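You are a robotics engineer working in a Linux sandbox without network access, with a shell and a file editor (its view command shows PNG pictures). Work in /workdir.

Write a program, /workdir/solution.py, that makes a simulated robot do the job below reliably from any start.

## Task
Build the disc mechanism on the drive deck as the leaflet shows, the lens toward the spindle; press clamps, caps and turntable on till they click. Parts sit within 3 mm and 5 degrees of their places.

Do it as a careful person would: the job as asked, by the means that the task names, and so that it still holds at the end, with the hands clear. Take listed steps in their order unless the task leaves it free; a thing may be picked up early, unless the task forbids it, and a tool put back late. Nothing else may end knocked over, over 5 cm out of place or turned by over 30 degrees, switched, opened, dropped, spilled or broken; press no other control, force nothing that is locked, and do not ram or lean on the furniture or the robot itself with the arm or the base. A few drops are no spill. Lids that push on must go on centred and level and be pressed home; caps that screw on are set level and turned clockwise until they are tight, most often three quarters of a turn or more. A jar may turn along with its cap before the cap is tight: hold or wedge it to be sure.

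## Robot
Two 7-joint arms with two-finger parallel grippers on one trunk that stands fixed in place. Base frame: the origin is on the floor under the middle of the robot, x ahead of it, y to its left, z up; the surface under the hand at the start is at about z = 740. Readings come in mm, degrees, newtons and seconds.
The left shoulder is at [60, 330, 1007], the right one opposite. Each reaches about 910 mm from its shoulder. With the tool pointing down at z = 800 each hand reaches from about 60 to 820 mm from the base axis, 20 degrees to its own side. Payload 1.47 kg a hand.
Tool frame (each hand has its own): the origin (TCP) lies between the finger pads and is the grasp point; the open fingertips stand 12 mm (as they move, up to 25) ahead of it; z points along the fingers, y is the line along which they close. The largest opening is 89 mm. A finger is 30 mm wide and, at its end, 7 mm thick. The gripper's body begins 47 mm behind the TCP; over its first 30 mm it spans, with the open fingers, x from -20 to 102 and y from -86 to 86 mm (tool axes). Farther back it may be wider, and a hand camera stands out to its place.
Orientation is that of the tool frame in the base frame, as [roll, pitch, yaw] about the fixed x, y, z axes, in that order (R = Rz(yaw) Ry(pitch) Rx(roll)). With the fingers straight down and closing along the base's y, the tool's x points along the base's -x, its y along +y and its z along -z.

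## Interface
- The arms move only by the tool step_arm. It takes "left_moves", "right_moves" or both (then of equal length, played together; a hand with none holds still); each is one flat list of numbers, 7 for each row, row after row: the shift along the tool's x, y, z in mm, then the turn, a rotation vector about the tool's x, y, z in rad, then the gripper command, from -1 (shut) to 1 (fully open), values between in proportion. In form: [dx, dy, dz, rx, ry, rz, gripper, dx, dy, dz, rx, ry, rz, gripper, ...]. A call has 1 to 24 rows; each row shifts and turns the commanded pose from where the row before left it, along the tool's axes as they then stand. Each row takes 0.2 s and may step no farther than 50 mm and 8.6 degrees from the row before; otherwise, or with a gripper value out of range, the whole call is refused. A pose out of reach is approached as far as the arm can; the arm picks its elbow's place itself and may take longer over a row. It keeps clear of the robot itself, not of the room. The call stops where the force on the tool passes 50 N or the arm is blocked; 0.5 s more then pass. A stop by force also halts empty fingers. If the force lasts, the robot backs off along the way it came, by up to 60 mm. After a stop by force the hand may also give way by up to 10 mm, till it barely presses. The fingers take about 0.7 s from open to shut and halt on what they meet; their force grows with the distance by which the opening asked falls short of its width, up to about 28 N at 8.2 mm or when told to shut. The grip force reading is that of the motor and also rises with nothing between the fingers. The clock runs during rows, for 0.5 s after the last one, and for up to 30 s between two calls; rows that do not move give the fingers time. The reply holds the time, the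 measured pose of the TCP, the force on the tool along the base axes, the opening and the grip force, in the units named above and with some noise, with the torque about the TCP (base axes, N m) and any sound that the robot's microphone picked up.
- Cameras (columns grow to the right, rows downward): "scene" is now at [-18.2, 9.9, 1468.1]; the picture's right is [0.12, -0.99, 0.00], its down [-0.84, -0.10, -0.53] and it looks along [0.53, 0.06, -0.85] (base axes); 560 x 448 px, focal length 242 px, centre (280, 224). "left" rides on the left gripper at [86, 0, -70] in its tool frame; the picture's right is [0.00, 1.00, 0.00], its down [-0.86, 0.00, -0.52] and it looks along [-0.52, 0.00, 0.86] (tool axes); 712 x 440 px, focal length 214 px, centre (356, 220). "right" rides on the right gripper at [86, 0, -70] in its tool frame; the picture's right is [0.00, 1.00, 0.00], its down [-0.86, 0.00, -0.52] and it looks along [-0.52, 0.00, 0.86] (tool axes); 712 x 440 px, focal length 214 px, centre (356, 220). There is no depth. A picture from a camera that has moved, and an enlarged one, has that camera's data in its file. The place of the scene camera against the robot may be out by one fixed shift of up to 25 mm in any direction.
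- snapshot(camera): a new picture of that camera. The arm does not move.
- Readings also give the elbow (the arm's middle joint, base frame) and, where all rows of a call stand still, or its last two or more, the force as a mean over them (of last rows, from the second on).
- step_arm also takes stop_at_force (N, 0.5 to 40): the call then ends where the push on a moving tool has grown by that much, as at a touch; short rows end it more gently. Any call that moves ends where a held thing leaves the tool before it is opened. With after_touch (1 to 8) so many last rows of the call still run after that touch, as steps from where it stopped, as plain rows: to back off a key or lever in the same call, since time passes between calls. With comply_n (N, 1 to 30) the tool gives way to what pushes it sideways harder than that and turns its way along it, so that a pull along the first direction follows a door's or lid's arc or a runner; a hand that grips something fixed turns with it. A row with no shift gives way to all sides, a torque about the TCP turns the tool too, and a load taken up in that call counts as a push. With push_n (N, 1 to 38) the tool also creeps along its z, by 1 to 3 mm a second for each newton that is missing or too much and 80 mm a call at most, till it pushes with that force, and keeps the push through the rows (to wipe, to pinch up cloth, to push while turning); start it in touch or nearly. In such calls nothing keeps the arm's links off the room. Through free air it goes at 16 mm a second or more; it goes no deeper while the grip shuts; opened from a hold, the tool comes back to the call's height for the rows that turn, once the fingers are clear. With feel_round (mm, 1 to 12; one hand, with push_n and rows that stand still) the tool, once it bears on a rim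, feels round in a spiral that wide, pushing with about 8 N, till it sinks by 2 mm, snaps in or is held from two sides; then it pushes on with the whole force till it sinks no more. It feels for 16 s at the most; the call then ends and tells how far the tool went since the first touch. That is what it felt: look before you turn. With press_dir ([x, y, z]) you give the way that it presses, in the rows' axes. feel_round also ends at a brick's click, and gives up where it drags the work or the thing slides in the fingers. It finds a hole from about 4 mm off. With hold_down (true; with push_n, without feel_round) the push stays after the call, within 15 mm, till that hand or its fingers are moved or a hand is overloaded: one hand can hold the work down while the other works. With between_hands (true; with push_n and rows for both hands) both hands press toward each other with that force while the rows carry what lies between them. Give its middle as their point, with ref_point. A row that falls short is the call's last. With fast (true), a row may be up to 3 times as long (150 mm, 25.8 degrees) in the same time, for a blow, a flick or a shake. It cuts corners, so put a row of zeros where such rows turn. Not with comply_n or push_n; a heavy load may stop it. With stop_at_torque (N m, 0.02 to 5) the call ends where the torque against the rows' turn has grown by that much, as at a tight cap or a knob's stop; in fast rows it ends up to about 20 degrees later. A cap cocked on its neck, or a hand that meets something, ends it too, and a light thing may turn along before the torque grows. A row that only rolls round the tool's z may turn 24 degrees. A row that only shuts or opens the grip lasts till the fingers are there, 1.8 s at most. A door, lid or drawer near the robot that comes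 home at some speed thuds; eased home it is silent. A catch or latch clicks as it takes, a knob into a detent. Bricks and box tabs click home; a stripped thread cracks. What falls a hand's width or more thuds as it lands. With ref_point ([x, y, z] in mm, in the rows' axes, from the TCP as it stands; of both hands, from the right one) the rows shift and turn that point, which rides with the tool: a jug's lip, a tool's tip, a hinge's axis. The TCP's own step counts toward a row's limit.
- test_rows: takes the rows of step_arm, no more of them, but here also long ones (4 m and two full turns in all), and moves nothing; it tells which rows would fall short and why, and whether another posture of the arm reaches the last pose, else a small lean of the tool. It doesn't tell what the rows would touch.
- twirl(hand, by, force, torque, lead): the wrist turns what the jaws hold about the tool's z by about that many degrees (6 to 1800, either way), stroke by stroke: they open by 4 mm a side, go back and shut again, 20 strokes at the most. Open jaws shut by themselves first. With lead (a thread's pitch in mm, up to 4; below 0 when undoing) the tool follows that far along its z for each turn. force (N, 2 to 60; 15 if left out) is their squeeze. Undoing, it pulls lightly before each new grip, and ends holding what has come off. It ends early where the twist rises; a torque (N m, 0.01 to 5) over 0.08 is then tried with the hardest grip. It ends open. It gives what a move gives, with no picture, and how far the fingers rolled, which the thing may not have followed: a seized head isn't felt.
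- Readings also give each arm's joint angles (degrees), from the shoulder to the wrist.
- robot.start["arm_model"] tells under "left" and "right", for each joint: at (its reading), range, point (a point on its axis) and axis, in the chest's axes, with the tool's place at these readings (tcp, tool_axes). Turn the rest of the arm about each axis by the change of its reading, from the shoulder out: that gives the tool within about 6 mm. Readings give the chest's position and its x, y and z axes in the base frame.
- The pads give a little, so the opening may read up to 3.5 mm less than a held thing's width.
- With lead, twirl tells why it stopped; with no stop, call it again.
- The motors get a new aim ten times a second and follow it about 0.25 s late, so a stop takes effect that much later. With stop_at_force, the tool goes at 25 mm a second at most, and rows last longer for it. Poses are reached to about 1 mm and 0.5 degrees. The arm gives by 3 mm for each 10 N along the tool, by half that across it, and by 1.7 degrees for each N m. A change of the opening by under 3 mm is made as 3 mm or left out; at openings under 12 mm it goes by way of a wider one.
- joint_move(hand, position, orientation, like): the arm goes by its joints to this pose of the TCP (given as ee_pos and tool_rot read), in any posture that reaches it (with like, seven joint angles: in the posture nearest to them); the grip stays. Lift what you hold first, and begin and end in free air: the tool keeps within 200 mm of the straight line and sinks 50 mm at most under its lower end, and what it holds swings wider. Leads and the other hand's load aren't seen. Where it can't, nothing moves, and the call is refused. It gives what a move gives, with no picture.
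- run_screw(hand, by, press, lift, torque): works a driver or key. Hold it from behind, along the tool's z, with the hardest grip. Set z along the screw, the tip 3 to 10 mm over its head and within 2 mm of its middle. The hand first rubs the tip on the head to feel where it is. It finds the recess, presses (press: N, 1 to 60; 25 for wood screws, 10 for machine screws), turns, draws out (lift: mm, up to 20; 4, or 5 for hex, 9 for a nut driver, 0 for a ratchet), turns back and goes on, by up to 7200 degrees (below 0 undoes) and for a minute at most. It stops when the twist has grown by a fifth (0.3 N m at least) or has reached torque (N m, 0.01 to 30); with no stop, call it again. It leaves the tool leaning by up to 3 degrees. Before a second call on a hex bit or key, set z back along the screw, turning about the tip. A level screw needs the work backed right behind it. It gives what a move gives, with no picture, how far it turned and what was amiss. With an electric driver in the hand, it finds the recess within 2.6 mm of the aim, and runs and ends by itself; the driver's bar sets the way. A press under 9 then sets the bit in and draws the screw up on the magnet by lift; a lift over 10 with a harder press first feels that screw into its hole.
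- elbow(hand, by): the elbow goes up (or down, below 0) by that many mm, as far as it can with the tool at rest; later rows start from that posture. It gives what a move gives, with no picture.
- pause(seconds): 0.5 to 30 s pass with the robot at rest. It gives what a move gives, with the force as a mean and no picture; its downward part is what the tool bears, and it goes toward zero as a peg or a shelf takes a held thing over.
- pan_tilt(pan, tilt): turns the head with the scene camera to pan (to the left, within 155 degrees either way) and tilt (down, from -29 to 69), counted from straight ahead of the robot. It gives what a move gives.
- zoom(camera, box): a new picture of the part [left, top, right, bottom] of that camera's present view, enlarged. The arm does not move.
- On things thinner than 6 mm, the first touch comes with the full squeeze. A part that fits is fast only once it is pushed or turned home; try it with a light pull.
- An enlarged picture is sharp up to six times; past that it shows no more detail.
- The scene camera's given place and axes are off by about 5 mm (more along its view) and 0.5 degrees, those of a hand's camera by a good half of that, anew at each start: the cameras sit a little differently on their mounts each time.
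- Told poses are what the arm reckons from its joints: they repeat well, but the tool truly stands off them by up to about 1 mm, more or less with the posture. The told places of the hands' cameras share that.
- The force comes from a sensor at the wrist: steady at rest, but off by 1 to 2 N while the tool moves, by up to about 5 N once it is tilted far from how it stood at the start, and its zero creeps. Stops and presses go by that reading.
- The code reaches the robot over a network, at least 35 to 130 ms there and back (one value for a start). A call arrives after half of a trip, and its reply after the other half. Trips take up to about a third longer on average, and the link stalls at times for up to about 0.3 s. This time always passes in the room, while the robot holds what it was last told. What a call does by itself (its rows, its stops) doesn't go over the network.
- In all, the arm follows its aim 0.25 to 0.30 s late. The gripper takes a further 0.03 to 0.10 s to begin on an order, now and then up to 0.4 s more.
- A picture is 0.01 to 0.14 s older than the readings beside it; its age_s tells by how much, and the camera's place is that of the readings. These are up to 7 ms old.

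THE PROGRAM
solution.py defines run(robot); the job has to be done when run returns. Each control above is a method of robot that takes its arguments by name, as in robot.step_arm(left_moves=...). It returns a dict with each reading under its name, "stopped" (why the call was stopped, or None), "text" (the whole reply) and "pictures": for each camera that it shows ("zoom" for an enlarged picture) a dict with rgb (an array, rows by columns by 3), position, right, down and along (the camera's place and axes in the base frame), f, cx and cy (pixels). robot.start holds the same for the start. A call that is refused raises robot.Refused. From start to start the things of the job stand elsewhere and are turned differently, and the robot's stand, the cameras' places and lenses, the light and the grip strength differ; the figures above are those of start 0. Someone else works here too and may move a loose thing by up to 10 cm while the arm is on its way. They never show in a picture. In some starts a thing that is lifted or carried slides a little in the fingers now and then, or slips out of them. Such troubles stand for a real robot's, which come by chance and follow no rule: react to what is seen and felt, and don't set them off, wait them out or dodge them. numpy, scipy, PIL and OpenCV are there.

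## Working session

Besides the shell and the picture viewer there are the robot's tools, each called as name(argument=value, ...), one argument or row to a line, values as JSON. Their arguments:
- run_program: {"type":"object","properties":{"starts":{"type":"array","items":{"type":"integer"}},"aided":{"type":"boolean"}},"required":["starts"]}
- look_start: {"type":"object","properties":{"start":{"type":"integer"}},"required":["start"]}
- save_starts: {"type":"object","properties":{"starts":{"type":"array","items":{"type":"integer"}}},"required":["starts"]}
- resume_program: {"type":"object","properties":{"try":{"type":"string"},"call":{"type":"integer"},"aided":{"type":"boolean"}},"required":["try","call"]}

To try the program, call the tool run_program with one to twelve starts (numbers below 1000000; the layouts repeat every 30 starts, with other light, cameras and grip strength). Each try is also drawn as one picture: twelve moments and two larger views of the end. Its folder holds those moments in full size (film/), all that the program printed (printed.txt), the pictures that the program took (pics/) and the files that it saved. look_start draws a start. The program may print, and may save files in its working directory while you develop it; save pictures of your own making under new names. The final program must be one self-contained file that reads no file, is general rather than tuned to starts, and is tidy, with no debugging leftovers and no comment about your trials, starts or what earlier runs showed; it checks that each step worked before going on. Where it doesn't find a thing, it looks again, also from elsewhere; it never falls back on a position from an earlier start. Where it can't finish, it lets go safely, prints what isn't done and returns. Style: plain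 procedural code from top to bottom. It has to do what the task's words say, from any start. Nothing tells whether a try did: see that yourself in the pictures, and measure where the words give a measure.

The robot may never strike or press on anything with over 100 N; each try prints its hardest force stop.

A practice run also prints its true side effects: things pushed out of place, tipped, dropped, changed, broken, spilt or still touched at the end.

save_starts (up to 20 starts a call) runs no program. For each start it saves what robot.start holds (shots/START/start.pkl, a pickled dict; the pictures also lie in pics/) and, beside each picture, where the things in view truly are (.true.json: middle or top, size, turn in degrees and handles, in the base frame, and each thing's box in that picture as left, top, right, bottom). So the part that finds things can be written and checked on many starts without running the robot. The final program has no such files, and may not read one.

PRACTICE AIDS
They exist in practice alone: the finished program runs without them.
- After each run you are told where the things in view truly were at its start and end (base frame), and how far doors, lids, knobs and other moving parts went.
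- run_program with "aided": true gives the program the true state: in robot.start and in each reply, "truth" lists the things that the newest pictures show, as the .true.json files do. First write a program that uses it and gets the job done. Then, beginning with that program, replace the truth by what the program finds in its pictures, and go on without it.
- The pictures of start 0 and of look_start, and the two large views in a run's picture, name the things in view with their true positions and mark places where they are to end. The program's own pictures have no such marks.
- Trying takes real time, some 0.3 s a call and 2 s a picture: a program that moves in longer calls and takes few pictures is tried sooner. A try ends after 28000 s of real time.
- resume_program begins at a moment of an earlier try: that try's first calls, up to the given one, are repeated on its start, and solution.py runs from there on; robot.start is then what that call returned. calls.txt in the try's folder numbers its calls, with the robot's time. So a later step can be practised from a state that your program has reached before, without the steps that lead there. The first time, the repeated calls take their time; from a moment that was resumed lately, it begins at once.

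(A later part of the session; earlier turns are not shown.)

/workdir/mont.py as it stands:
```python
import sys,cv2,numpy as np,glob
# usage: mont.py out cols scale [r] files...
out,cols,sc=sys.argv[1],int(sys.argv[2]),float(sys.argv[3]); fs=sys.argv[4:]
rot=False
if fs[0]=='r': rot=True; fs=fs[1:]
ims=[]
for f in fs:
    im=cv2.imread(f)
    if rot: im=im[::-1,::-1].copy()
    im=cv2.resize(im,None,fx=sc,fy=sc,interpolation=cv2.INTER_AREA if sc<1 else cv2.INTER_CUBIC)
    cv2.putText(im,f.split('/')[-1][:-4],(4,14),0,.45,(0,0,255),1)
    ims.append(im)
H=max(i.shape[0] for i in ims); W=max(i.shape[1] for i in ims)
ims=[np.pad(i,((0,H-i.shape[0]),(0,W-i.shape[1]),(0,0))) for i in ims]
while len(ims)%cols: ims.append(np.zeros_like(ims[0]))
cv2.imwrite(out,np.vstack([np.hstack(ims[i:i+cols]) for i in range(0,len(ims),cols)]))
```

```bash
cd /workdir && P=runs/057_start56/pics; python3 mont.py v/a.png 2 0.9 $P/667_zoom.png $P/668_zoom.png $P/669_zoom.png $P/768_zoom.png $P/769_zoom.png $P/770_zoom.png
cat > endcheck.py <<'E'
# usage: endcheck.py file  (lines: "S: <end text>")
import re,sys,numpy as np
SEATS={'silver spindle motor':[(2,-10,780)],'gold gear motor':[(86.8,38,779),(-88,-45,779)],'large cream gear':[(-72,6.8,791)],'white gear':[(62,38,791)],'orange gear':[(-68.5,-37.7,791)],'small blue gear':[(-38,30.8,791)],'steel guide rail':[(64,10,780),(64,-30,780)],'laser pickup':[(64,-10,783)],'red gear cap':[(-72,6.8,805),(62,38,805)],'green rail clamp':[(30,-10,789),(98,-10,789)],'black turntable':[(2,-10,791)]}
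for line in open(sys.argv[1]):
    if not line.strip(): continue
    s,t=line.split(':',1)
    T=[(m[0].strip(),np.array(eval(m[1])),float(m[2])) for m in re.findall(r'([a-z ]+) middle (\[.*?\]), turned (\S+) degrees',t)]
    _,c,a=T[0]; r=np.radians(a); R=np.array([[np.cos(r),np.sin(r)],[-np.sin(r),np.cos(r)]]); worst=(0,''); wa=0
    for n,p,b in T[1:]:
        l=np.r_[R@(p-c)[:2],p[2]]; d=min(np.linalg.norm(l-x) for x in SEATS[n]); worst=max(worst,(round(d,1),n))
        if 'rail' in n: wa=max(wa,abs((b-a+90)%180-90))
        if 'pickup' in n: wa=max(wa,abs((b-a+180)%360-180))
    print(s,len(T)-1,'parts; worst',worst,'angle',wa)
E
cat > v/end57.txt <<'E'
50: drive deck middle [517.0, 28.0, 777.0], turned -88.0 degrees; silver spindle motor middle [507.0, 25.0, 780.0], turned -79.0 degrees; gold gear motor middle [470.0, 114.0, 779.0], turned -65.0 degrees; gold gear motor middle [557.0, -58.0, 779.0], turned 132.0 degrees; large cream gear middle [522.0, 100.0, 791.0], turned -151.0 degrees; white gear middle [556.0, -33.0, 791.0], turned 136.0 degrees; orange gear middle [477.0, 95.0, 791.0], turned 122.0 degrees; small blue gear middle [546.0, 67.0, 791.0], turned 129.0 degrees; steel guide rail middle [489.0, -37.0, 780.0], turned 92.0 degrees; steel guide rail middle [529.0, -36.0, 780.0], turned -88.0 degrees; laser pickup middle [509.0, -37.0, 783.0], turned -88.0 degrees; red gear cap middle [557.0, -33.0, 805.0], turned -163.0 degrees; red gear cap middle [521.0, 100.0, 805.0], turned -73.0 degrees; green rail clamp middle [508.0, -3.0, 789.0], turned 92.0 degrees; green rail clamp middle [510.0, -71.0, 789.0], turned -88.0 degrees; black turntable middle [507.0, 25.0, 791.0], turned -119.0 degrees
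51: drive deck middle [521.0, -37.0, 777.0], turned -99.0 degrees; silver spindle motor middle [511.0, -38.0, 780.0], turned -129.0 degrees; gold gear motor middle [545.0, -129.0, 779.0], turned -72.0 degrees; gold gear motor middle [490.0, 56.0, 779.0], turned 32.0 degrees; large cream gear middle [538.0, 33.0, 791.0], turned 125.0 degrees; white gear middle [549.0, -104.0, 791.0], turned 29.0 degrees; orange gear middle [494.0, 36.0, 791.0], turned -169.0 degrees; small blue gear middle [557.0, -4.0, 791.0], turned -10.0 degrees; steel guide rail middle [521.0, -102.0, 780.0], turned 81.0 degrees; steel guide rail middle [482.0, -96.0, 780.0], turned -99.0 degrees; laser pickup middle [502.0, -99.0, 783.0], turned -99.0 degrees; red gear cap middle [549.0, -104.0, 805.0], turned -80.0 degrees; red gear cap middle [539.0, 33.0, 805.0], turned 109.0 degrees; green rail clamp middle [496.0, -133.0, 789.0], turned 82.0 degrees; green rail clamp middle [506.0, -65.0, 789.0], turned -98.0 degrees; black turntable middle [511.0, -38.0, 791.0], turned 17.0 degrees
52: drive deck middle [492.0, 31.0, 777.0], turned -95.0 degrees; silver spindle motor middle [482.0, 30.0, 780.0], turned 32.0 degrees; gold gear motor middle [454.0, 123.0, 779.0], turned -136.0 degrees; gold gear motor middle [523.0, -59.0, 779.0], turned 90.0 degrees; large cream gear middle [505.0, 102.0, 791.0], turned -43.0 degrees; white gear middle [525.0, -34.0, 791.0], turned 168.0 degrees; orange gear middle [460.0, 103.0, 791.0], turned 98.0 degrees; small blue gear middle [526.0, 66.0, 791.0], turned 125.0 degrees; steel guide rail middle [497.0, -34.0, 780.0], turned -95.0 degrees; steel guide rail middle [457.0, -30.0, 780.0], turned -95.0 degrees; laser pickup middle [476.0, -32.0, 783.0], turned -95.0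 degrees; red gear cap middle [505.0, 102.0, 805.0], turned 176.0 degrees; red gear cap middle [525.0, -34.0, 805.0], turned -7.0 degrees; green rail clamp middle [474.0, -66.0, 789.0], turned -95.0 degrees; green rail clamp middle [480.0, 2.0, 789.0], turned -95.0 degrees; black turntable middle [482.0, 30.0, 791.0], turned -128.0 degrees
53: drive deck middle [522.0, -54.0, 777.0], turned -101.0 degrees; silver spindle motor middle [512.0, -54.0, 780.0], turned -86.0 degrees; gold gear motor middle [495.0, 41.0, 779.0], turned -33.0 degrees; gold gear motor middle [543.0, -147.0, 779.0], turned 36.0 degrees; large cream gear middle [542.0, 15.0, 791.0], turned 94.0 degrees; white gear middle [548.0, -122.0, 791.0], turned -125.0 degrees; orange gear middle [499.0, 20.0, 791.0], turned -75.0 degrees; small blue gear middle [560.0, -23.0, 791.0], turned 146.0 degrees; steel guide rail middle [481.0, -111.0, 780.0], turned -101.0 degrees; steel guide rail middle [520.0, -119.0, 780.0], turned 79.0 degrees; laser pickup middle [501.0, -115.0, 783.0], turned -101.0 degrees; red gear cap middle [548.0, -122.0, 805.0], turned -24.0 degrees; red gear cap middle [543.0, 15.0, 805.0], turned 0.0 degrees; green rail clamp middle [507.0, -82.0, 789.0], turned -101.0 degrees; green rail clamp middle [494.0, -148.0, 789.0], turned 78.0 degrees; black turntable middle [512.0, -54.0, 791.0], turned 105.0 degrees
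54: drive deck middle [561.0, -108.0, 777.0], turned 113.0 degrees; silver spindle motor middle [569.0, -102.0, 780.0], turned 127.0 degrees; gold gear motor middle [491.0, -43.0, 779.0], turned 87.0 degrees; gold gear motor middle [637.0, -171.0, 779.0], turned 136.0 degrees; large cream gear middle [583.0, -176.0, 791.0], turned -4.0 degrees; white gear middle [501.0, -66.0, 791.0], turned 74.0 degrees; orange gear middle [623.0, -156.0, 791.0], turned 44.0 degrees; small blue gear middle [547.0, -155.0, 791.0], turned -45.0 degrees; steel guide rail middle [563.0, -37.0, 780.0], turned -67.0 degrees; steel guide rail middle [526.0, -53.0, 780.0], turned -67.0 degrees; laser pickup middle [544.0, -45.0, 783.0], turned 113.0 degrees; red gear cap middle [501.0, -66.0, 805.0], turned -77.0 degrees; red gear cap middle [583.0, -176.0, 805.0], turned -37.0 degrees; green rail clamp middle [558.0, -76.0, 789.0], turned -67.0 degrees; green rail clamp middle [531.0, -14.0, 789.0], turned -66.0 degrees; black turntable middle [569.0, -102.0, 791.0], turned 33.0 degrees
55: drive deck middle [615.0, -54.0, 777.0], turned -88.0 degrees; silver spindle motor middle [605.0, -57.0, 780.0], turned -20.0 degrees; gold gear motor middle [657.0, -139.0, 779.0], turned -109.0 degrees; gold gear motor middle [567.0, 32.0, 779.0], turned -112.0 degrees; large cream gear middle [619.0, 18.0, 791.0], turned -19.0 degrees; white gear middle [656.0, -114.0, 791.0], turned 60.0 degrees; orange gear middle [575.0, 13.0, 791.0], turned -166.0 degrees; small blue gear middle [644.0, -15.0, 791.0], turned 81.0 degrees; steel guide rail middle [628.0, -118.0, 780.0], turned -88.0 degrees; steel guide rail middle [588.0, -119.0, 780.0], turned 92.0 degrees; laser pickup middle [608.0, -118.0, 783.0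], turned -88.0 degrees; red gear cap middle [619.0, 18.0, 805.0], turned -101.0 degrees; red gear cap middle [656.0, -114.0, 805.0], turned 44.0 degrees; green rail clamp middle [607.0, -84.0, 789.0], turned -88.0 degrees; green rail clamp middle [610.0, -152.0, 789.0], turned 93.0 degrees; black turntable middle [605.0, -57.0, 791.0], turned -141.0 degrees
56: drive deck middle [606.0, 42.0, 777.0], turned 172.0 degrees; silver spindle motor middle [605.0, 52.0, 780.0], turned 107.0 degrees; gold gear motor middle [515.0, 15.0, 779.0], turned -171.0 degrees; large cream gear middle [677.0, 25.0, 791.0], turned 169.0 degrees; white gear middle [540.0, 12.0, 791.0], turned 27.0 degrees; orange gear middle [679.0, 70.0, 791.0], turned 113.0 degrees; small blue gear middle [639.0, 6.0, 791.0], turned 46.0 degrees; steel guide rail middle [547.0, 80.0, 780.0], turned 172.0 degrees; steel guide rail middle [541.0, 41.0, 780.0], turned -8.0 degrees; laser pickup middle [545.0, 61.0, 783.0], turned 172.0 degrees; red gear cap middle [539.0, 12.0, 805.0], turned -104.0 degrees; red gear cap middle [676.0, 25.0, 805.0], turned 85.0 degrees; green rail clamp middle [510.0, 65.0, 789.0], turned 172.0 degrees; green rail clamp middle [578.0, 56.0, 789.0], turned 172.0 degrees; black turntable middle [605.0, 52.0, 791.0], turned -43.0 degrees
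57: drive deck middle [639.0, 105.0, 777.0], turned 89.0 degrees; silver spindle motor middle [649.0, 106.0, 780.0], turned 132.0 degrees; gold gear motor middle [602.0, 191.0, 779.0], turned -38.0 degrees; gold gear motor middle [683.0, 16.0, 779.0], turned -32.0 degrees; large cream gear middle [631.0, 33.0, 791.0], turned 104.0 degrees; white gear middle [601.0, 167.0, 791.0], turned -158.0 degrees; orange gear middle [676.0, 36.0, 791.0], turned -79.0 degrees; small blue gear middle [608.0, 67.0, 791.0], turned 5.0 degrees; steel guide rail middle [670.0, 168.0, 780.0], turned 89.0 degrees; steel guide rail middle [630.0, 168.0, 780.0], turned -91.0 degrees; laser pickup middle [650.0, 168.0, 783.0], turned 89.0 degrees; red gear cap middle [631.0, 33.0, 805.0], turned -54.0 degrees; red gear cap middle [602.0, 167.0, 805.0], turned -174.0 degrees; green rail clamp middle [650.0, 202.0, 789.0], turned 90.0 degrees; green rail clamp middle [649.0, 134.0, 789.0], turned -90.0 degrees; black turntable middle [649.0, 106.0, 791.0], turned -162.0 degrees
58: drive deck middle [557.0, -14.0, 777.0], turned -19.0 degrees; silver spindle motor middle [556.0, -24.0, 780.0], turned -117.0 degrees; gold gear motor middle [652.0, -7.0, 779.0], turned 72.0 degrees; gold gear motor middle [460.0, -27.0, 779.0], turned 105.0 degrees; large cream gear middle [491.0, 17.0, 791.0], turned -17.0 degrees; white gear middle [628.0, 2.0, 791.0], turned 136.0 degrees; orange gear middle [480.0, -26.0, 791.0], turned -93.0 degrees; small blue gear middle [532.0, 28.0, 791.0], turned 55.0 degrees; steel guide rail middle [621.0, -25.0, 780.0], turned -19.0 degrees; steel guide rail middle [608.0, -63.0, 780.0], turned 161.0 degrees; laser pickup middle [614.0, -44.0, 783.0], turned -20.0 degrees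; red gear cap middle [492.0, 17.0, 805.0], turned -63.0 degrees; red gear cap middle [628.0, 1.0, 805.0], turned -89.0 degrees; green rail clamp middle [582.0, -33.0, 789.0], turned 161.0 degrees; green rail clamp middle [646.0, -56.0, 789.0], turned -20.0 degrees; black turntable middle [556.0, -24.0, 791.0], turned -141.0 degrees
59: drive deck middle [438.0, 28.0, 777.0], turned -81.0 degrees; silver spindle motor middle [429.0, 24.0, 780.0], turned 105.0 degrees; gold gear motor middle [489.0, -52.0, 779.0], turned -96.0 degrees; gold gear motor middle [380.0, 108.0, 779.0], turned -7.0 degrees; large cream gear middle [434.0, 100.0, 791.0], turned -141.0 degrees; white gear middle [485.0, -28.0, 791.0], turned -130.0 degrees; orange gear middle [391.0, 90.0, 791.0], turned 21.0 degrees; small blue gear middle [463.0, 70.0, 791.0], turned 32.0 degrees; steel guide rail middle [457.0, -34.0, 780.0], turned 99.0 degrees; steel guide rail middle [418.0, -40.0, 780.0], turned 99.0 degrees; laser pickup middle [438.0, -37.0, 783.0], turned -81.0 degrees; red gear cap middle [434.0, 100.0, 805.0], turned 173.0 degrees; red gear cap middle [485.0, -28.0, 805.0], turned 164.0 degrees; green rail clamp middle [443.0, -71.0, 789.0], turned -82.0 degrees; green rail clamp middle [433.0, -3.0, 789.0], turned 98.0 degrees; black turntable middle [429.0, 24.0, 791.0], turned 131.0 degrees
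E
python3 endcheck.py v/end57.txt; head -5 runs/057_start56/calls.txt | cut -c1-300; for s in 50 51 52 53 54 55 56 57 58 59; do echo -n "$s: "; grep -ci "snap\b\|leant\|thud" runs/057_start$s/calls.txt; done
```

```text
50 15 parts; worst (np.float64(1.2), 'white gear') angle 0
51 15 parts; worst (np.float64(1.0), 'laser pickup') angle 1.0
52 15 parts; worst (np.float64(0.9), 'gold gear motor') angle 0
53 15 parts; worst (np.float64(1.0), 'orange gear') angle 1.0
54 15 parts; worst (np.float64(1.2), 'laser pickup') angle 1.0
55 15 parts; worst (np.float64(1.6), 'green rail clamp') angle 1.0
56 14 parts; worst (np.float64(1.5), 'gold gear motor') angle 0
57 15 parts; worst (np.float64(1.5), 'gold gear motor') angle 1.0
58 15 parts; worst (np.float64(1.4), 'red gear cap') angle 1.0
59 15 parts; worst (np.float64(1.0), 'steel guide rail') angle 1.0
1 1.1 s pause
2 1.1 s snapshot
3 1.2 s snapshot
4 1.3 s snapshot
5 7.2 s joint_move
50: 0
51: 0
52: 0
53: 0
54: 0
55: 0
56: 0
57: 0
58: 0
59: 0
```

View /workdir/v/a.png

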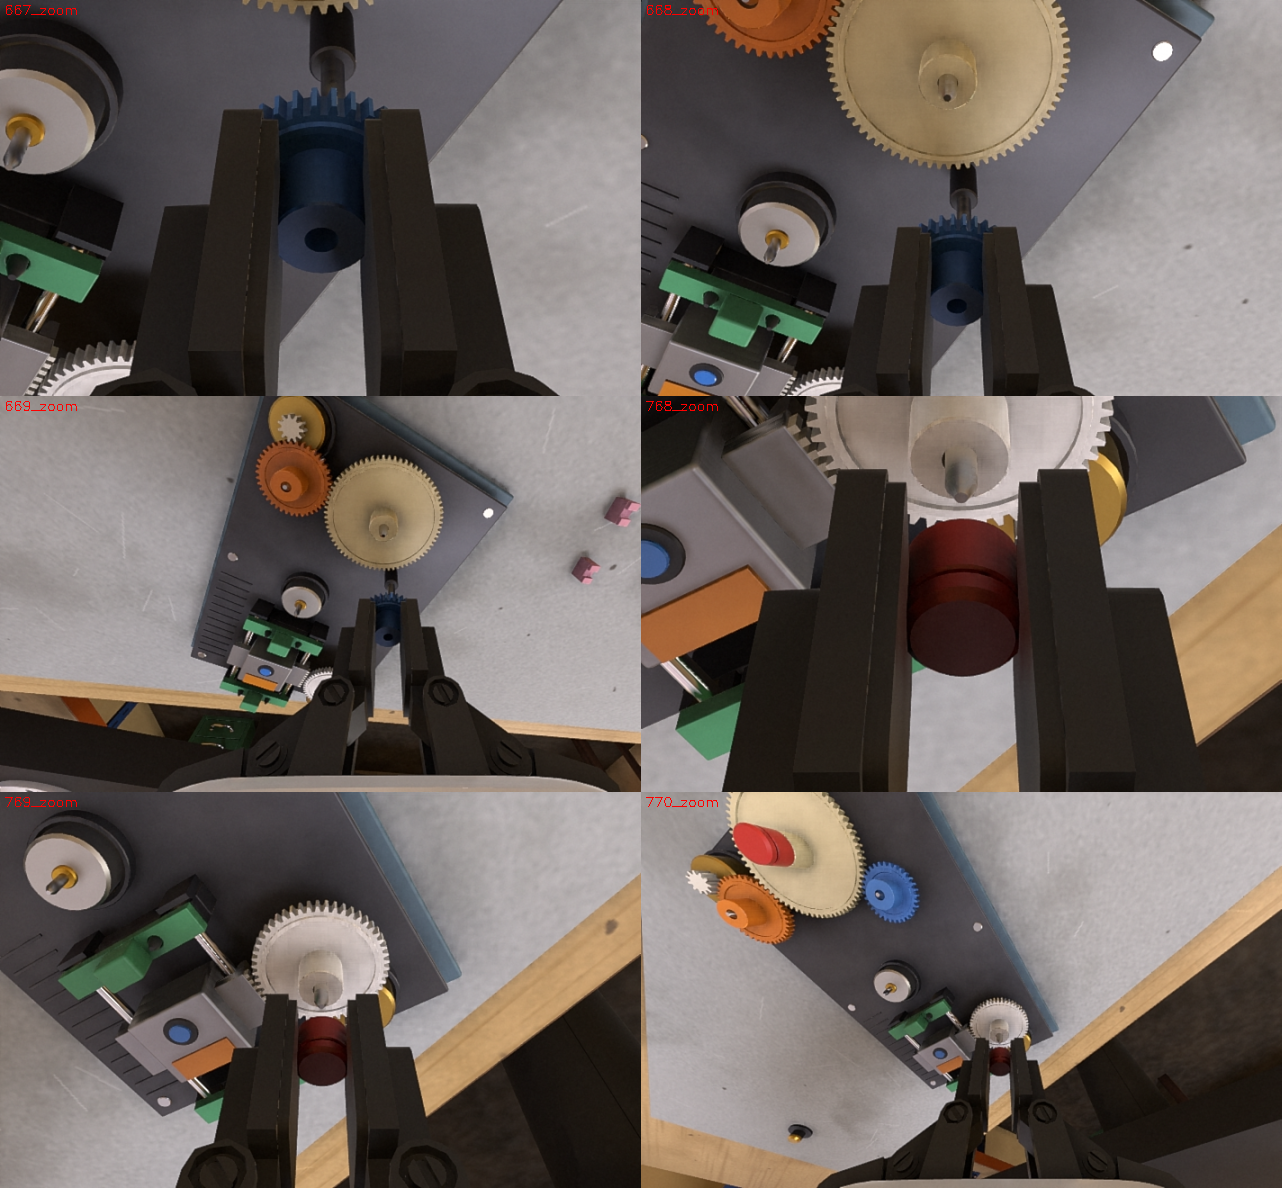

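```bash
cd /workdir && sed -n 1,560p solution.py
```

```text
"""Build the disc mechanism on the drive deck, in the order of the leaflet.

Every thing is known by a model of boxes and cones, whose edges are fitted to the pictures of the
hand cameras. Each part is found, taken, looked at in the fingers, set in by feel and checked.
Lengths are in mm and angles in degrees; a pose is a 4 x 4 matrix, in the base frame unless told.
"""
from functools import lru_cache
from itertools import product
from types import SimpleNamespace

import cv2
import numpy as np
from scipy import ndimage
from scipy.optimize import least_squares
from scipy.spatial.transform import Rotation

X, Y, Z = np.eye(3)
TABLE_Z, MAT_Z = 740.0, 748.0

cell = SimpleNamespace()  # what is known of the robot and the things; filled in by run


# ---------------------------------------------------------------- poses

def unit(v):
    return v / np.maximum(np.linalg.norm(v, axis=-1, keepdims=True), 1e-9)


def pose(position=(0, 0, 0), axes=np.eye(3)):
    result = np.eye(4)
    result[:3, :3], result[:3, 3] = axes, position
    return result


def shift(x=0.0, y=0.0, z=0.0):
    return pose((x, y, z))


def turn(axis, degrees):
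    return pose(axes=Rotation.from_rotvec(unit(np.asarray(axis, float)) * np.radians(degrees)).as_matrix())


def inverse(frame):
    return pose(-frame[:3, :3].T @ frame[:3, 3], frame[:3, :3].T)


def place(frame, points):
    return np.asarray(points, float) @ frame[:3, :3].T + frame[:3, 3]


def angle(a, b):
    return np.degrees(np.arccos(np.clip(unit(a) @ unit(b), -1, 1)))


def heading(frame):
    return np.degrees(np.arctan2(frame[1, 0], frame[0, 0]))


def rotation_vector(axes):
    return cv2.Rodrigues(np.ascontiguousarray(axes))[0].ravel()


def nudged(frame, step):
    """The pose shifted by step[:3] and turned about its own origin by step[3:] (rad)."""
    return pose(frame[:3, 3] + step[:3], cv2.Rodrigues(np.array(step[3:], float))[0] @ frame[:3, :3])


def offset(frame, reference):
    """The step that takes the reference to the pose."""
    return np.r_[frame[:3, 3] - reference[:3, 3], rotation_vector(frame[:3, :3] @ reference[:3, :3].T)]


def aligning(a, b):
    """The smallest turn that takes direction a to direction b."""
    axis = np.cross(a, b)
    if np.linalg.norm(axis) < 1e-9:
        axis = np.cross(a, X if abs(a[0]) < 0.9 else Y)
    return turn(axis, angle(a, b))


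# ---------------------------------------------------------------- shapes

PAINTS = {  # ranges of log(red / green), log(green / blue) and log brightness, all against the mat's grey
    'black': ((-0.3, 0.12), (-0.35, 0.15), (-4, -0.6)), 'white': ((-0.03, 0.04), (-0.05, 0.05), (0.08, 1)),
    'blue': ((-0.8, -0.2), (-0.8, -0.25), (-1, 1)), 'green': ((-0.9, -0.25), (0.12, 0.55), (-1.3, 1)),
    'red': ((0.55, 1.6), (-0.06, 0.2), (-0.9, 1)), 'orange': ((0.32, 0.7), (0.26, 1.3), (-0.7, 1)),
    'gold': ((0.08, 0.34), (0.45, 1.5), (-0.9, 1)), 'cream': ((0.02, 0.1), (0.11, 0.25), (-0.1, 1)),
    'steel': ((-0.05, 0.1), (-0.07, 0.14), (-0.7, 1))}


def box(x0, x1, y0, y1, z0, z1, paint=None):
    return [SimpleNamespace(round=False, low=np.minimum([x0, y0, z0], [x1, y1, z1]).astype(float),
                            high=np.maximum([x0, y0, z0], [x1, y1, z1]).astype(float), paint=paint)]


def lathe(profile, paint=None, at=(0, 0)):
    """Cones about an upright axis, from a rising list of (radius, height)."""
    return [SimpleNamespace(round=True, at=np.array(at, float), r0=r0, z0=z0, r1=r1, z1=z1, paint=paint,
                            low=np.r_[np.subtract(at, max(r0, r1)), z0], high=np.r_[np.add(at, max(r0, r1)), z1])
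            for (r0, z0), (r1, z1) in zip(profile, profile[1:]) if z1 > z0]


def circle(centre, radius, spacing):
    """Points and tangents round a level circle."""
    count = max(8, int(2 * np.pi * radius / spacing))
    a = (np.arange(count) + 0.5) * 2 * np.pi / count
    ring = np.c_[np.cos(a), np.sin(a), np.zeros(count)]
    return np.c_[centre + radius * ring, np.cross(Z, ring)]


def line(a, b, spacing):
    """Points and tangents along a straight edge."""
    count = int(round(np.linalg.norm(b - a) / spacing))
    along = (np.arange(count)[:, None] + 0.5) / max(count, 1)
    return np.c_[a + along * (b - a), np.tile(unit(b - a), (count, 1))]


def edge_list(solids, marks, spacing):
    """The solids' sharp edges, and the level circles (x, y, z, radius) marked on them."""
    edges, circles = [], set(marks)
    for s in solids:
        if s.round:
            circles |= {(*s.at, s.z0, s.r0), (*s.at, s.z1, s.r1)}
            continue
        for axis in range(3):
            for corner in ((0, 0), (0, 1), (1, 0), (1, 1)):
                a = np.where(np.insert(corner, axis, 0), s.high, s.low)
                b = np.where(np.insert(corner, axis, 1), s.high, s.low)
                edges.append(line(a, b, spacing))
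    return edges + [circle(np.array(c[:3]), c[3], spacing) for c in sorted(circles)]


def shape(solids, marks=(), spacing=1.5):
    """A model: its solids, and points on its edges."""
    boxes, cones = [s for s in solids if not s.round], [s for s in solids if s.round]
    edges = np.vstack(edge_list(solids, marks, spacing))
    low, high = edges[:, :3].min(0), edges[:, :3].max(0)
    middle = (low + high) / 2
    hoops = [circle(np.array([*s.at, z]), s.r0, 3) for s in cones for z in np.arange(s.z0 + 3, s.z1 - 1, 3)]
    return SimpleNamespace(
        solids=solids, spacing=spacing, edges=edges, points=np.vstack([edges, *hoops])[:, :3],
        low=low, high=high, middle=middle, radius=np.linalg.norm(edges[:, :3] - middle, axis=1).max(),
        bounds=np.array([[s.low, s.high] for s in boxes + cones]),
        boxes=np.array([[s.low, s.high] for s in boxes]).reshape(-1, 2, 3),
        cones=np.array([[*s.at, s.r0, s.z0, s.r1, s.z1] for s in cones]).reshape(-1, 6),
        paints=np.array([list(PAINTS).index(s.paint) if s.paint else -1 for s in boxes + cones]))


def cast(model, eye, rays, inset=0.06):
    """How far along each ray from the eye each solid is met, in ray lengths; inf for a miss."""
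    rays = np.where(np.abs(rays) < 1e-9, 1e-9, rays)[:, None, :]
    a = (model.boxes[:, 0] + inset - eye) / rays
    b = (model.boxes[:, 1] - inset - eye) / rays
    enter, leave = np.minimum(a, b).max(2), np.maximum(a, b).min(2)
    cones = model.cones
    to_axis, flat = cones[:, :2] - eye[:2], rays[:, 0, :2]
    square = (flat ** 2).sum(1)[:, None]
    nearest = flat @ to_axis.T / square
    radius = np.minimum(cones[:, 2], cones[:, 4]) - inset
    spread = nearest ** 2 - ((to_axis ** 2).sum(1) - radius ** 2) / square
    half = np.where(spread > 0, np.sqrt(np.abs(spread)), -1e6)
    a = (cones[:, 3] + inset - eye[2]) / rays[..., 2]
    b = (cones[:, 5] - inset - eye[2]) / rays[..., 2]
    enter = np.hstack([enter, np.maximum(nearest - half, np.minimum(a, b))])
    leave = np.hstack([leave, np.minimum(nearest + half, np.maximum(a, b))])
    return np.where((enter < leave) & (leave > 0), enter, np.inf)


def outline(model, eye):
    """Points and tangents on the sides of the model's cones where the eye sees them end."""
    found = [np.zeros((0, 6))]
    for x, y, r0, z0, r1, z1 in model.cones:
        cosine = (r0 + (r1 - r0) / (z1 - z0) * (eye[2] - z0)) / max(np.hypot(eye[0] - x, eye[1] - y), 1e-6)
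        if abs(cosine) < 1 and z1 - z0 > model.spacing:
            for a in np.arctan2(eye[1] - y, eye[0] - x) + np.arccos(cosine) * np.array([-1, 1]):
                found.append(line(np.array([x + r0 * np.cos(a), y + r0 * np.sin(a), z0]),
                                  np.array([x + r1 * np.cos(a), y + r1 * np.sin(a), z1]), model.spacing))
    return np.vstack(found)


def visible_edges(model, eye):
    edges = np.vstack([model.edges, outline(model, eye)])
    return edges[cast(model, eye, edges[:, :3] - eye).min(1) > 1]


# ---------------------------------------------------------------- the things of the job

PINS = {'cream gear': (-72.0, 6.8, 58), 'orange gear': (-68.5, -37.7, 52),
        'white gear': (62.0, 38.0, 58), 'blue gear': (-38.0, 30.8, 52)}
SPINDLE_RING, MOTOR_RINGS = (2.0, -10.0), ((-88.0, -45.0), (86.8, 38.0))
SADDLES_X, RAILS_Y = (30.0, 98.0), (10.0, -30.0)
RAIL_WIDTH, RAIL_LENGTH = 4, 75
RAIL_ENDS = np.outer((-37, 37), Z)  # where its bright side ends


def deck_shape():
    solids = box(-111.7, 111.7, -71.7, 71.7, 0, 8) + box(-105.6, 105.6, -65.7, 65.7, 17.5, 19.9)
    marks = []
    for at in ((98, -58), (0, -58), (0, 58), (-98, 58)):
        solids += lathe([(2.7, 20), (2.7, 20.7)], at=at)
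    for x, y, top in PINS.values():
        solids += lathe([(4, 20), (4, 35.1), (2, 35.1), (2, top - 3.8), (0.8, top)], at=(x, y))
    for at in (SPINDLE_RING, *MOTOR_RINGS):
        solids += lathe([(14.8, 20), (14.8, 25.9)], at=at)
        marks.append((*at, 25.9, 13.5))
    for x, outward in zip(SADDLES_X, (-1, 1)):
        solids += box(x - 3.9, x + 3.9, -35.9, 15.9, 20, 29.7) + box(x - 3.9, x + 3.9, -22.9, 2.9, 29.7, 34)
        for y in (0, -20):
            solids += lathe([(1.8, 34), (1.8, 39.4), (0.7, 42)], at=(x, y))
        for y in RAILS_Y:
            solids += box(x - 4, x + 4, y + 3.6, y + 5.5, 29.7, 33.9) + box(x - 4, x + 4, y - 3.6, y - 5.5, 29.7, 33.9)
            solids += box(x + 5.2 * outward, x + 7 * outward, y - 5.6, y + 5.6, 29.7, 33.9)
    return shape(solids, marks, 2.0)


def sides(x, y, z, width):
    """The ends of a level rectangle's sides, each with the width of the line that it makes in a picture."""
    corners = [(x, y, z), (-x, y, z), (-x, -y, z), (x, -y, z)]
    return [(corners[index - 1], corner, width) for index, corner in enumerate(corners)]


def gear_shape(radius, paint):
    solids = lathe([(radius - 0.8, 0), (radius - 0.8, 4), (6.45, 4), (6.45, 14.8)], paint)
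    return shape(solids, [(0, 0, 14.8, 2.15), (0, 0, 4, radius + 0.7), (0, 0, 4.85, radius - 3.45)], 1.2)


MOTOR_BODY = [(11, 0), (12, 0.9), (12, 12.9), (11, 14)]
SHAPES = {
    'gear motor': shape(lathe(MOTOR_BODY, 'gold') + lathe([(5, 15.5), (5, 22)], 'steel'), (), 1.2),
    'spindle motor': shape(lathe(MOTOR_BODY, 'steel') + lathe([(3.4, 14), (3.4, 15.3)], 'gold')
                           + lathe([(1.5, 15.3), (1.5, 22.4), (0.6, 25)], 'steel'), (), 1.2),
    'rail': shape(lathe([(2, -37.5), (2, 37.5)]), (), 1.2),
    'clamp': shape(box(-4.5, 4.5, -25, 25, 0, 4, 'green') + box(-4.45, 4.45, -6, 6, 4, 13.6, 'green'),
                   [(0, y, z, 2.3) for y in (-10, 10) for z in (0, 4)], 1.2),
    'pickup': shape(box(-13.6, 13.6, -14.9, 14.9, 0, 18, 'steel') + box(-10, 10, -25.8, 25.8, 8.2, 11.9, 'steel')
                    + box(-10, 10, 23, 25.3, 4, 8.2, 'steel') + box(-10, 10, -23, -25.3, 4, 8.2, 'steel')
                    + box(4, 13, -11, 11, 18, 18.7, 'orange')
                    + lathe([(5.45, 18), (5.45, 18.5)], 'black', (-5, 0))
                    + lathe([(3.4, 18.5), (3.4, 19.3)], 'blue', (-5, 0)), (), 1.5),
    'cream gear': gear_shape(28, 'cream'),
    'orange gear': gear_shape(16, 'orange'),
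    'white gear': gear_shape(20, 'white'),
    'blue gear': gear_shape(13, 'blue'),
    'cap': shape(lathe([(6.5, 0), (6.5, 10.8), (5.5, 11.95)], 'red'), [(0, 0, 8.2, 6.5), (0, 0, 0, 2.2)], 0.9),
    'turntable': shape(lathe([(14, 0), (14, 2.35), (7, 2.35), (7, 10.2)], 'black')
                       + lathe([(7.2, 10.2), (7.2, 11.8), (5.5, 13.85)], 'gold'), (), 1.2),
}
MARK = {'gear motor': 'gold', 'clamp': 'green', 'pickup': 'orange', 'cream gear': 'cream', 'orange gear': 'orange',
        'blue gear': 'blue', 'cap': 'red', 'turntable': 'black'}
LEAST_SCORE = {'cap': 3, 'clamp': 3.5, 'blue gear': 5, 'cream gear': 3.4, 'turntable': 5, 'orange gear': 5.5,
               'gear motor': 4.5, 'pickup': 4.5, 'white gear': 4, 'spindle motor': 3.3, 'rail': 2.8}  # plainest first
SURE_SUPPORT = {'spindle motor': 0.42, 'rail': 1}  # the share of edges borne out that makes up for a low score
UPRIGHT, UPSIDE_DOWN, ALL_ROUND = (np.eye(4), [0]), (turn(X, 180), [0]), range(0, 360, 15)
ON_SIDE = (turn(Y, 90), ALL_ROUND)
LIES = {kind: [UPRIGHT] for kind in SHAPES} | {  # attitudes, each with the yaws that differ
    'rail': [(turn(Y, 90), range(0, 180, 3))], 'clamp': [(turn(Y, 90), range(0, 360, 8))],
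    'pickup': [(np.eye(4), range(0, 360, 8))], 'cap': [UPRIGHT, UPSIDE_DOWN]}
RARELY_LIES = {
    'gear motor': [ON_SIDE, (turn(Y, 128), ALL_ROUND), UPSIDE_DOWN],
    'spindle motor': [ON_SIDE, (turn(Y, 134), ALL_ROUND)],
    'rail': [(turn(Y, 90 - slope), range(0, 360, 3)) for slope in (7, 12)],
    'clamp': [(turn(Y, degrees), range(0, 180, 8)) for degrees in (0, 180)],
    'pickup': [(turn(*tilt), range(0, 360, 10)) for tilt in ((X, 90), (X, 270), (Y, 90), (Y, 176), (Y, 270))],
    'cream gear': [UPSIDE_DOWN, (turn(Y, 154), ALL_ROUND), ON_SIDE],
    'white gear': [UPSIDE_DOWN, (turn(Y, 143), ALL_ROUND), ON_SIDE],
    'orange gear': [UPSIDE_DOWN, (turn(Y, 134), ALL_ROUND)], 'blue gear': [UPSIDE_DOWN, (turn(Y, 124), ALL_ROUND)],
    'cap': [ON_SIDE], 'turntable': [UPSIDE_DOWN, (turn(Y, 123), ALL_ROUND)]}
HOLDS = {  # upright grips, the best first: the width, the fingertips' height over the part's origin, and the yaws
    'gear motor': [(24, 7.5, ALL_ROUND), (24, 10, ALL_ROUND)],
    'spindle motor': [(24, 7.5, ALL_ROUND), (24, 10, ALL_ROUND)],
    'rail': [(RAIL_WIDTH, -5, (0, 180)), (RAIL_WIDTH, -3.2, (0, 180)), (RAIL_LENGTH, -1.7, (90, 270)),
             (RAIL_WIDTH, -1.5, (0, 180))],
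    'clamp': [(9, 5.5, (90, 270)), (9, 9.5, (90, 270))],
    'pickup': [(30, 13, (0, 180)), (28, 9.5, (90, 270))],
    'cap': [(13, 2.5, ALL_ROUND), (13, 8.6, ALL_ROUND)],
    'turntable': [(14, 4, ALL_ROUND), (14, 8.8, ALL_ROUND)],
} | {gear: [(13, 6, ALL_ROUND), (13, 9.5, ALL_ROUND)] for gear in PINS}
STEPS = (  # the leaflet's order: the kind, its seat on the deck, and how far over its seat it first meets the deck
    [('gear motor', shift(*ring, 20), 6) for ring in MOTOR_RINGS] + [('spindle motor', shift(*SPINDLE_RING, 20), 6)]
    + [('rail', shift(64, y, 32.3) @ turn(Y, 90), 4) for y in RAILS_Y]
    + [('clamp', shift(x, -10, 34), 8) for x in SADDLES_X] + [('pickup', shift(64, -10, 26), 8)]
    + [(gear, shift(x, y, 35.4), top - 35.4) for gear, (x, y, top) in PINS.items()]
    + [('cap', shift(*PINS[gear][:2], 51), 7) for gear in ('cream gear', 'white gear')]
    + [('turntable', shift(*SPINDLE_RING, 36), 9)])
CLICKS = ('clamp', 'cap', 'turntable')
DECK = deck_shape()
DECK_TOP = shape(box(-105.6, 105.6, -65.7, 65.7, 0, 20), (), 50)  # counts as ground, which fingertips may touch
DECK_BODY = shape(box(-112, 112, -72, 72, 0, 8) + box(-106, 106, -66, 66, 8, 17) + DECK.solids[2:], (), 50)
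DECK_BLOCK = shape(box(-113, 113, -73, 73, 0, 21), (), 50)
BARE_SPOT = shift(-36, -30, 20.7)  # where fingertips have room to stand on the empty deck
DECK_LEVELS = (20, 26, 32, 39, 45, 51, 58)  # heights at which a stray part may lie on the deck
MAT = shape(box(-160, 160, -380, 380, -40, 0), (), 8)
MAT_TOP = shape(box(-160, 160, -380, 380, -0.2, 0), (), 8)
MAT_BLOCK = shape(box(-161, 161, -381, 381, -40, 0), (), 50)
TABLE_EDGE = ((-203, -700, -8), (-203, 700, -8), 12)
MAT_BORDERS = sides(160, 380, 0, 5) + sides(160, 380, -8, 5) + [TABLE_EDGE]
DECK_BORDERS = sides(105.6, 65.7, 19, 4) + sides(111, 71, 4, 3)
DECK_FOOT = sides(114.3, 74.3, 2, RAIL_WIDTH)
STANDS = shape([s for x in (30.5, 71.5) for y in (-182, -238) for s in box(x - 7, x + 7, y - 3, y + 3, 0, 13)])
LEAFLET = shape(box(0, 3, -210, 210, 0, 297), (), 8)
LEAFLET_BLOCK = shape(box(0, 130, -215, 215, 0, 297), (), 50)  # with the props behind it
LEAFLET_LEAN = 30
SURROUNDINGS = shape(  # in the mat's frame: the rack on the left, the wall, and the cloth and bench on the right
    box(-830, 90, 620, 1000, 578, 624) + box(-830, 90, 620, 1000, -748, 330) + box(40, 90, 620, 670, 330, 1050)
    + box(-830, -780, 620, 670, 330, 1050) + box(520, 700, -1000, 1000, -748, 1050)
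    + box(70, 300, -680, -475, -8, 45) + box(25, 70, -680, -540, -8, 45) + box(-200, 500, -1300, -680, -8, 230), (), 40)


def tip_ahead(gap):
    """How far the fingertips stand ahead of the TCP at this opening."""
    return 24.75 - 53 + np.sqrt(53 ** 2 - ((gap - 19) / 2) ** 2)


def finger_solids(gap):
    tip, solids = tip_ahead(gap), []
    for side in (-1, 1):
        inner = side * gap / 2
        solids += box(-15, 15, inner, inner + side * 7, tip - 40, tip)
        solids += box(-8, 8, inner + side * 7, inner + side * 12.5, tip - 40, tip - 7)
        solids += box(-14, 14, inner + side * 3, inner + side * 24, -50, tip - 36)
        solids += box(-7, 7, inner + side * 24, side * (0.35 * gap + 55), -75, tip - 52)
    return solids


HAND_BODY = (box(-27, 27, -53, 53, -100, -46) + box(-38, 38, -56, 53, -250, -100) + box(-58, -27, -17, 17, -123, -79))
HAND_CAMERA = box(74, 100, -16, 16, -100, -63) + box(100, 111, -16, 16, -95, -72) + box(30, 80, -7, 7, -128, -88)


# ---------------------------------------------------------------- fitting models to pictures

FROM_AFAR, FROM_NEAR = (10, 8, 6, 4, 3, 2, 2), (1.4, 1, 0.7, 0.5, 0.3)  # how far each round of a fit seeks its edges


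def make_view(picture, mount=np.eye(4), blockers=()):
    """A picture with its camera's pose, and the (model, pose) pairs that may hide things in it."""
    axes = Rotation.from_matrix(np.column_stack([picture[k] for k in ('right', 'down', 'along')])).as_matrix()
    return SimpleNamespace(camera=pose(picture['position'], axes) @ mount, f=picture['f'],
                           centre=np.array([picture['cx'], picture['cy']]) - 0.5,
                           rgb=picture['rgb'], blurred={}, blockers=list(blockers), hand=None)


def hiding(view, items):
    """The view with more things that hide what lies behind them."""
    return SimpleNamespace(**{**vars(view), 'blockers': view.blockers + list(items)})


def project(view, points):
    """Pixels and depths of points."""
    local = place(inverse(view.camera), points)
    depth = np.maximum(local[..., 2:], 1e-3)
    return view.centre + view.f * local[..., :2] / depth, depth[..., 0]


def in_sight(view, points, margin=3):
    pixels, depth = project(view, points)
    size = np.array(view.rgb.shape[1::-1])
    seen = (depth > 10) & (pixels > margin).all(1) & (pixels < size - 1 - margin).all(1)
    for model, frame in view.blockers:
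        back = inverse(frame)
        eye = place(back, view.camera[:3, 3])
        seen[seen] = cast(model, eye, place(back, points[seen]) - eye).min(1) > 1
    return seen


def sample(view, pixels, blur):
    """The colours at an array of pixels, after a blur of about that many pixels."""
    level = int(np.clip(round(2 * np.log2(max(blur, 0.1))), -1, 6))
    if level not in view.blurred:
        view.blurred[level] = cv2.GaussianBlur(view.rgb.astype(np.float32), (0, 0), 2 ** (level / 2))
    grid = pixels.reshape(len(pixels), -1, 2).astype(np.float32)
    colours = cv2.remap(view.blurred[level], grid, None, cv2.INTER_LINEAR, borderMode=cv2.BORDER_REPLICATE)
    return colours.reshape(*pixels.shape[:-1], 3)


def edges_in_view(view, model, frame):
    """The model's edge points and tangents that the view shows, in the model's frame."""
    edges = visible_edges(model, place(inverse(frame), view.camera[:3, 3]))
    points = place(frame, edges[:, :3])
    end_on = np.abs((unit(points - view.camera[:3, 3]) * (edges[:, 3:] @ frame[:3, :3].T)).sum(1)) > 0.96
    return edges[in_sight(view, points) & ~end_on]


def match_edges(view, edges, frame, reach):
    """For each edge point the best edge of the picture within about reach mm of it.

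    Gives the points, the directions in which they were searched, how far off the picture's edges
    lie that way (mm), and how well each is matched (0 to 1).
    """
    points = place(frame, edges[:, :3])
    pixels, depth = project(view, points)
    along = unit(project(view, points + 0.1 * edges[:, 3:] @ frame[:3, :3].T)[0] - pixels)
    across = along[:, ::-1] * [-1, 1]
    rays = (pixels - view.centre) / view.f
    normals = np.c_[across, -(across * rays).sum(1)] @ view.camera[:3, :3].T
    scale = view.f / np.median(depth)
    step = max(0.6, reach * scale / 5)
    steps = np.arange(-12, 13) * step
    sideways = np.linspace(-1, 1, 5) * max(1.5, 0.6 * scale, 1.5 * step)
    grid = (pixels[:, None, None] + steps[:, None, None] * across[:, None, None]
            + sideways[:, None] * along[:, None, None])
    profile = sample(view, grid, 0.8 * step).mean(2)
    change = np.linalg.norm(profile[:, 2:] - profile[:, :-2], axis=2)
    before, here, after = change[:, :-2], change[:, 1:-1], change[:, 2:]
    peak = (here >= before) & (here > after)
    fine = np.where(peak, 0.5 * (before - after) / np.minimum(before - 2 * here + after, -1e-6), 0)
    distance = (steps[2:-2] + fine * step) * (depth / view.f)[:, None]
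    contrast = here / (profile[:, 2:-2].mean(2) + 25) * max(1, 1.5 / step)
    nearness = np.exp(-0.5 * (distance / max(reach, 0.7 / scale)) ** 2)
    quality = peak * contrast ** 2 / (contrast ** 2 + 0.07 ** 2) * nearness
    best = (quality * contrast ** 0.25).argmax(1)[:, None]
    return (points, normals, np.take_along_axis(distance, best, 1)[:, 0], np.take_along_axis(quality, best, 1)[:, 0])


def firmness(shifts, turns, axes=np.eye(3)):
    """How firmly a pose is known that is good to these shifts (mm) and turns (degrees) along the axes."""
    spread = np.r_[np.broadcast_to(shifts, 3), np.radians(np.broadcast_to(turns, 3))]
    both = np.kron(np.eye(2), axes)
    return both @ np.diag(spread ** -2.0) @ both.T


def fit(views, model, frame, reaches=(2, 1.4, 1, 0.7, 0.5, 0.3, 0.2, 0.15), known=None):
    """Draw a pose onto the edges in the views; known is a (pose, firmness) that holds it too.

    Gives the pose, and the share of the model's edges that the views bear out.
    """
    support = 0.0
    for reach in reaches:
        normal, right, qualities = firmness(4 * reach, 20 * reach), np.zeros(6), []
        for view in views:
            edges = edges_in_view(view, model, frame)
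            if len(edges) < 4:
                continue
            points, normals, distance, quality = match_edges(view, edges, frame, reach)
            rows = np.c_[normals, np.cross(points - frame[:3, 3], normals)]
            weights = quality / (0.25 + reach) ** 2
            normal += rows.T @ (rows * weights[:, None])
            right += rows.T @ (weights * distance)
            qualities.append(quality)
        if not qualities:
            return frame, 0.0
        if known:
            normal += known[1]
            right += known[1] @ offset(known[0], frame)
        frame = nudged(frame, np.linalg.solve(normal, right))
        support = np.concatenate(qualities).mean()
    return frame, support


def rail_ends(view, frame):
    """How far from this pose's each end of a rail's bright streak over the dark deck lies, and how plain it is."""
    steps, sideways = np.arange(-62, 62, 0.25), np.arange(-32, 33) * 0.25
    across = unit(np.cross(frame[:3, 2], frame[:3, 3] - view.camera[:3, 3]))
    grid = place(frame, np.outer(steps, Z))[:, None] + np.outer(sideways, across)
    light = np.log(ndimage.uniform_filter1d(sample(view, project(view, grid)[0], 0.7).max(2), 13, axis=1) + 40)
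    streak = light - np.maximum(np.roll(light, 14, 1), np.roll(light, -14, 1))
    rows = np.arange(len(steps))
    lines = [np.round(np.interp(steps, (-38, 38), ends)).astype(int) for ends in product(range(16, 49), repeat=2)]
    columns = max(lines, key=lambda columns: streak[rows, columns][np.abs(steps) < 36].sum())
    rise = 7.5 * ndimage.gaussian_filter1d(light[rows, columns], 3, order=1)
    ends, plain = [], []
    for side in (-1, 1):
        best = (-side * rise * np.exp(-0.5 * ((steps - side * 38.5) / 14) ** 2)).argmax()
        end = grid[best, columns[best]]
        slant = np.radians(angle(end - view.camera[:3, 3], side * frame[:3, 2]))
        ends.append(end - side * 1.8 * max(1 / np.tan(slant), 0) * frame[:3, 2])
        plain.append(-side * rise[best])
    return place(inverse(frame), ends) - RAIL_ENDS, plain


def rail_lies(view, frame):
    """Whether the view shows a rail in just this pose."""
    off, plain = rail_ends(view, frame)
    aside, along = np.linalg.norm(off[:, :2], axis=1), off[:, 2]
    return min(plain) > 0.3 and aside.max() < 1.7 and abs(along.mean()) < 2 and np.ptp(along) < 1.4


# ---------------------------------------------------------------- the arms

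HANDS = ('left', 'right')
SIDE = {'left': 1, 'right': -1}
DOWN = turn(Y, 180)  # fingers straight down, camera toward the robot
FULL_GAP = 89.2
LEAST_GAP = 12.5  # smaller openings are reached only by way of a wider one
GIVE = 0.3  # mm by which the arm gives for each newton along the tool
EASY_REACH = 650  # level distance from the shoulder
READY = np.array([0.0, -35, 0, 135, 0, 80, 80])
PARKED = np.array([0.0, -62, 0, 125, 0, 117, 0])


def other(hand):
    return HANDS[1 - HANDS.index(hand)]


def arm_chain(hand, joints):
    """The tool's pose at these joint angles (rad), with a point on each joint's axis and the axis."""
    arm = cell.arms[hand]
    chain, points, axes = arm.chest, [], []
    for point, axis, change in zip(arm.points, arm.axes, joints - arm.joints):
        points.append(place(chain, point))
        axes.append(chain[:3, :3] @ axis)
        about = cv2.Rodrigues(axis * change)[0]
        chain = chain @ pose(point - about @ point, about)
    return chain @ arm.tool, np.array(points), np.array(axes)


def from_shoulder(hand, position):
    return position - place(cell.arms[hand].chest, cell.arms[hand].points[0])


def posture(hand, tool):
    """Joint angles (degrees) with the elbow up that reach the pose well inside their ranges, or None."""
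    upright = aligning(tool[:3, 2], -Z) @ tool
    toward = np.degrees(np.arctan2(*from_shoulder(hand, place(tool, [0, 0, -250]))[1::-1]))
    roll = SIDE[hand] * (heading(upright) - toward)
    joints = np.radians([-SIDE[hand] * toward, 20, 0, 105, 0, 55, (roll + 180) % 360 - 180])
    for _ in range(30):
        reached, points, axes = arm_chain(hand, joints)
        error = np.r_[offset(tool, reached) * [1, 1, 1, 300, 300, 300], -100 * joints[2]]
        if np.abs(error).max() < 0.01:
            joints = (np.degrees(joints) + 180) % 360 - 180
            inside = 20 < joints[3] < 178 and abs(joints[4]) < 110 and -80 < joints[5] < 150 and abs(joints[6]) < 163
            return joints if inside else None
        slope = np.r_[np.cross(axes, reached[:3, 3] - points).T, 300 * axes.T, 100 * np.eye(7)[2:3]]
        step = np.linalg.solve(slope.T @ slope + 100 * np.eye(7), slope.T @ error)
        joints = joints + step * min(1, 0.5 / np.abs(step).max())
    return None


def tool_pose(hand):
    axes = Rotation.from_euler('xyz', cell.reading[hand + '_tool_rot'], degrees=True).as_matrix()
    return raised(pose(cell.reading[hand + '_ee_pos'], axes), -cell.arms[hand].sag)


def joint_angles(hand):
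    return np.array(cell.reading[hand + '_joint angles'])


def finger_gap(hand):
    return cell.reading[hand + '_finger_gap']


def tool_force(hand):
    return np.array(cell.reading[hand + '_force'])


def waypoints(start, goal, step):
    """Poses a row apart on the straight way from the start to the goal."""
    whole = offset(goal, start)
    count = int(np.ceil(max(np.linalg.norm(whole[:3]) / step, np.linalg.norm(whole[3:]) / 0.13) - 1e-3))
    return [nudged(start, whole * (row + 1) / count) for row in range(count)]


def rows_through(hand, poses):
    arm, rows = cell.arms[hand], []
    for before, after in zip([arm.aim] + poses, poses):
        relative = inverse(before) @ after
        rows += [*relative[:3, 3], *rotation_vector(relative[:3, :3]), 2 * arm.opening / FULL_GAP - 1]
    return {hand + '_moves': [float(value) for value in rows]}
```

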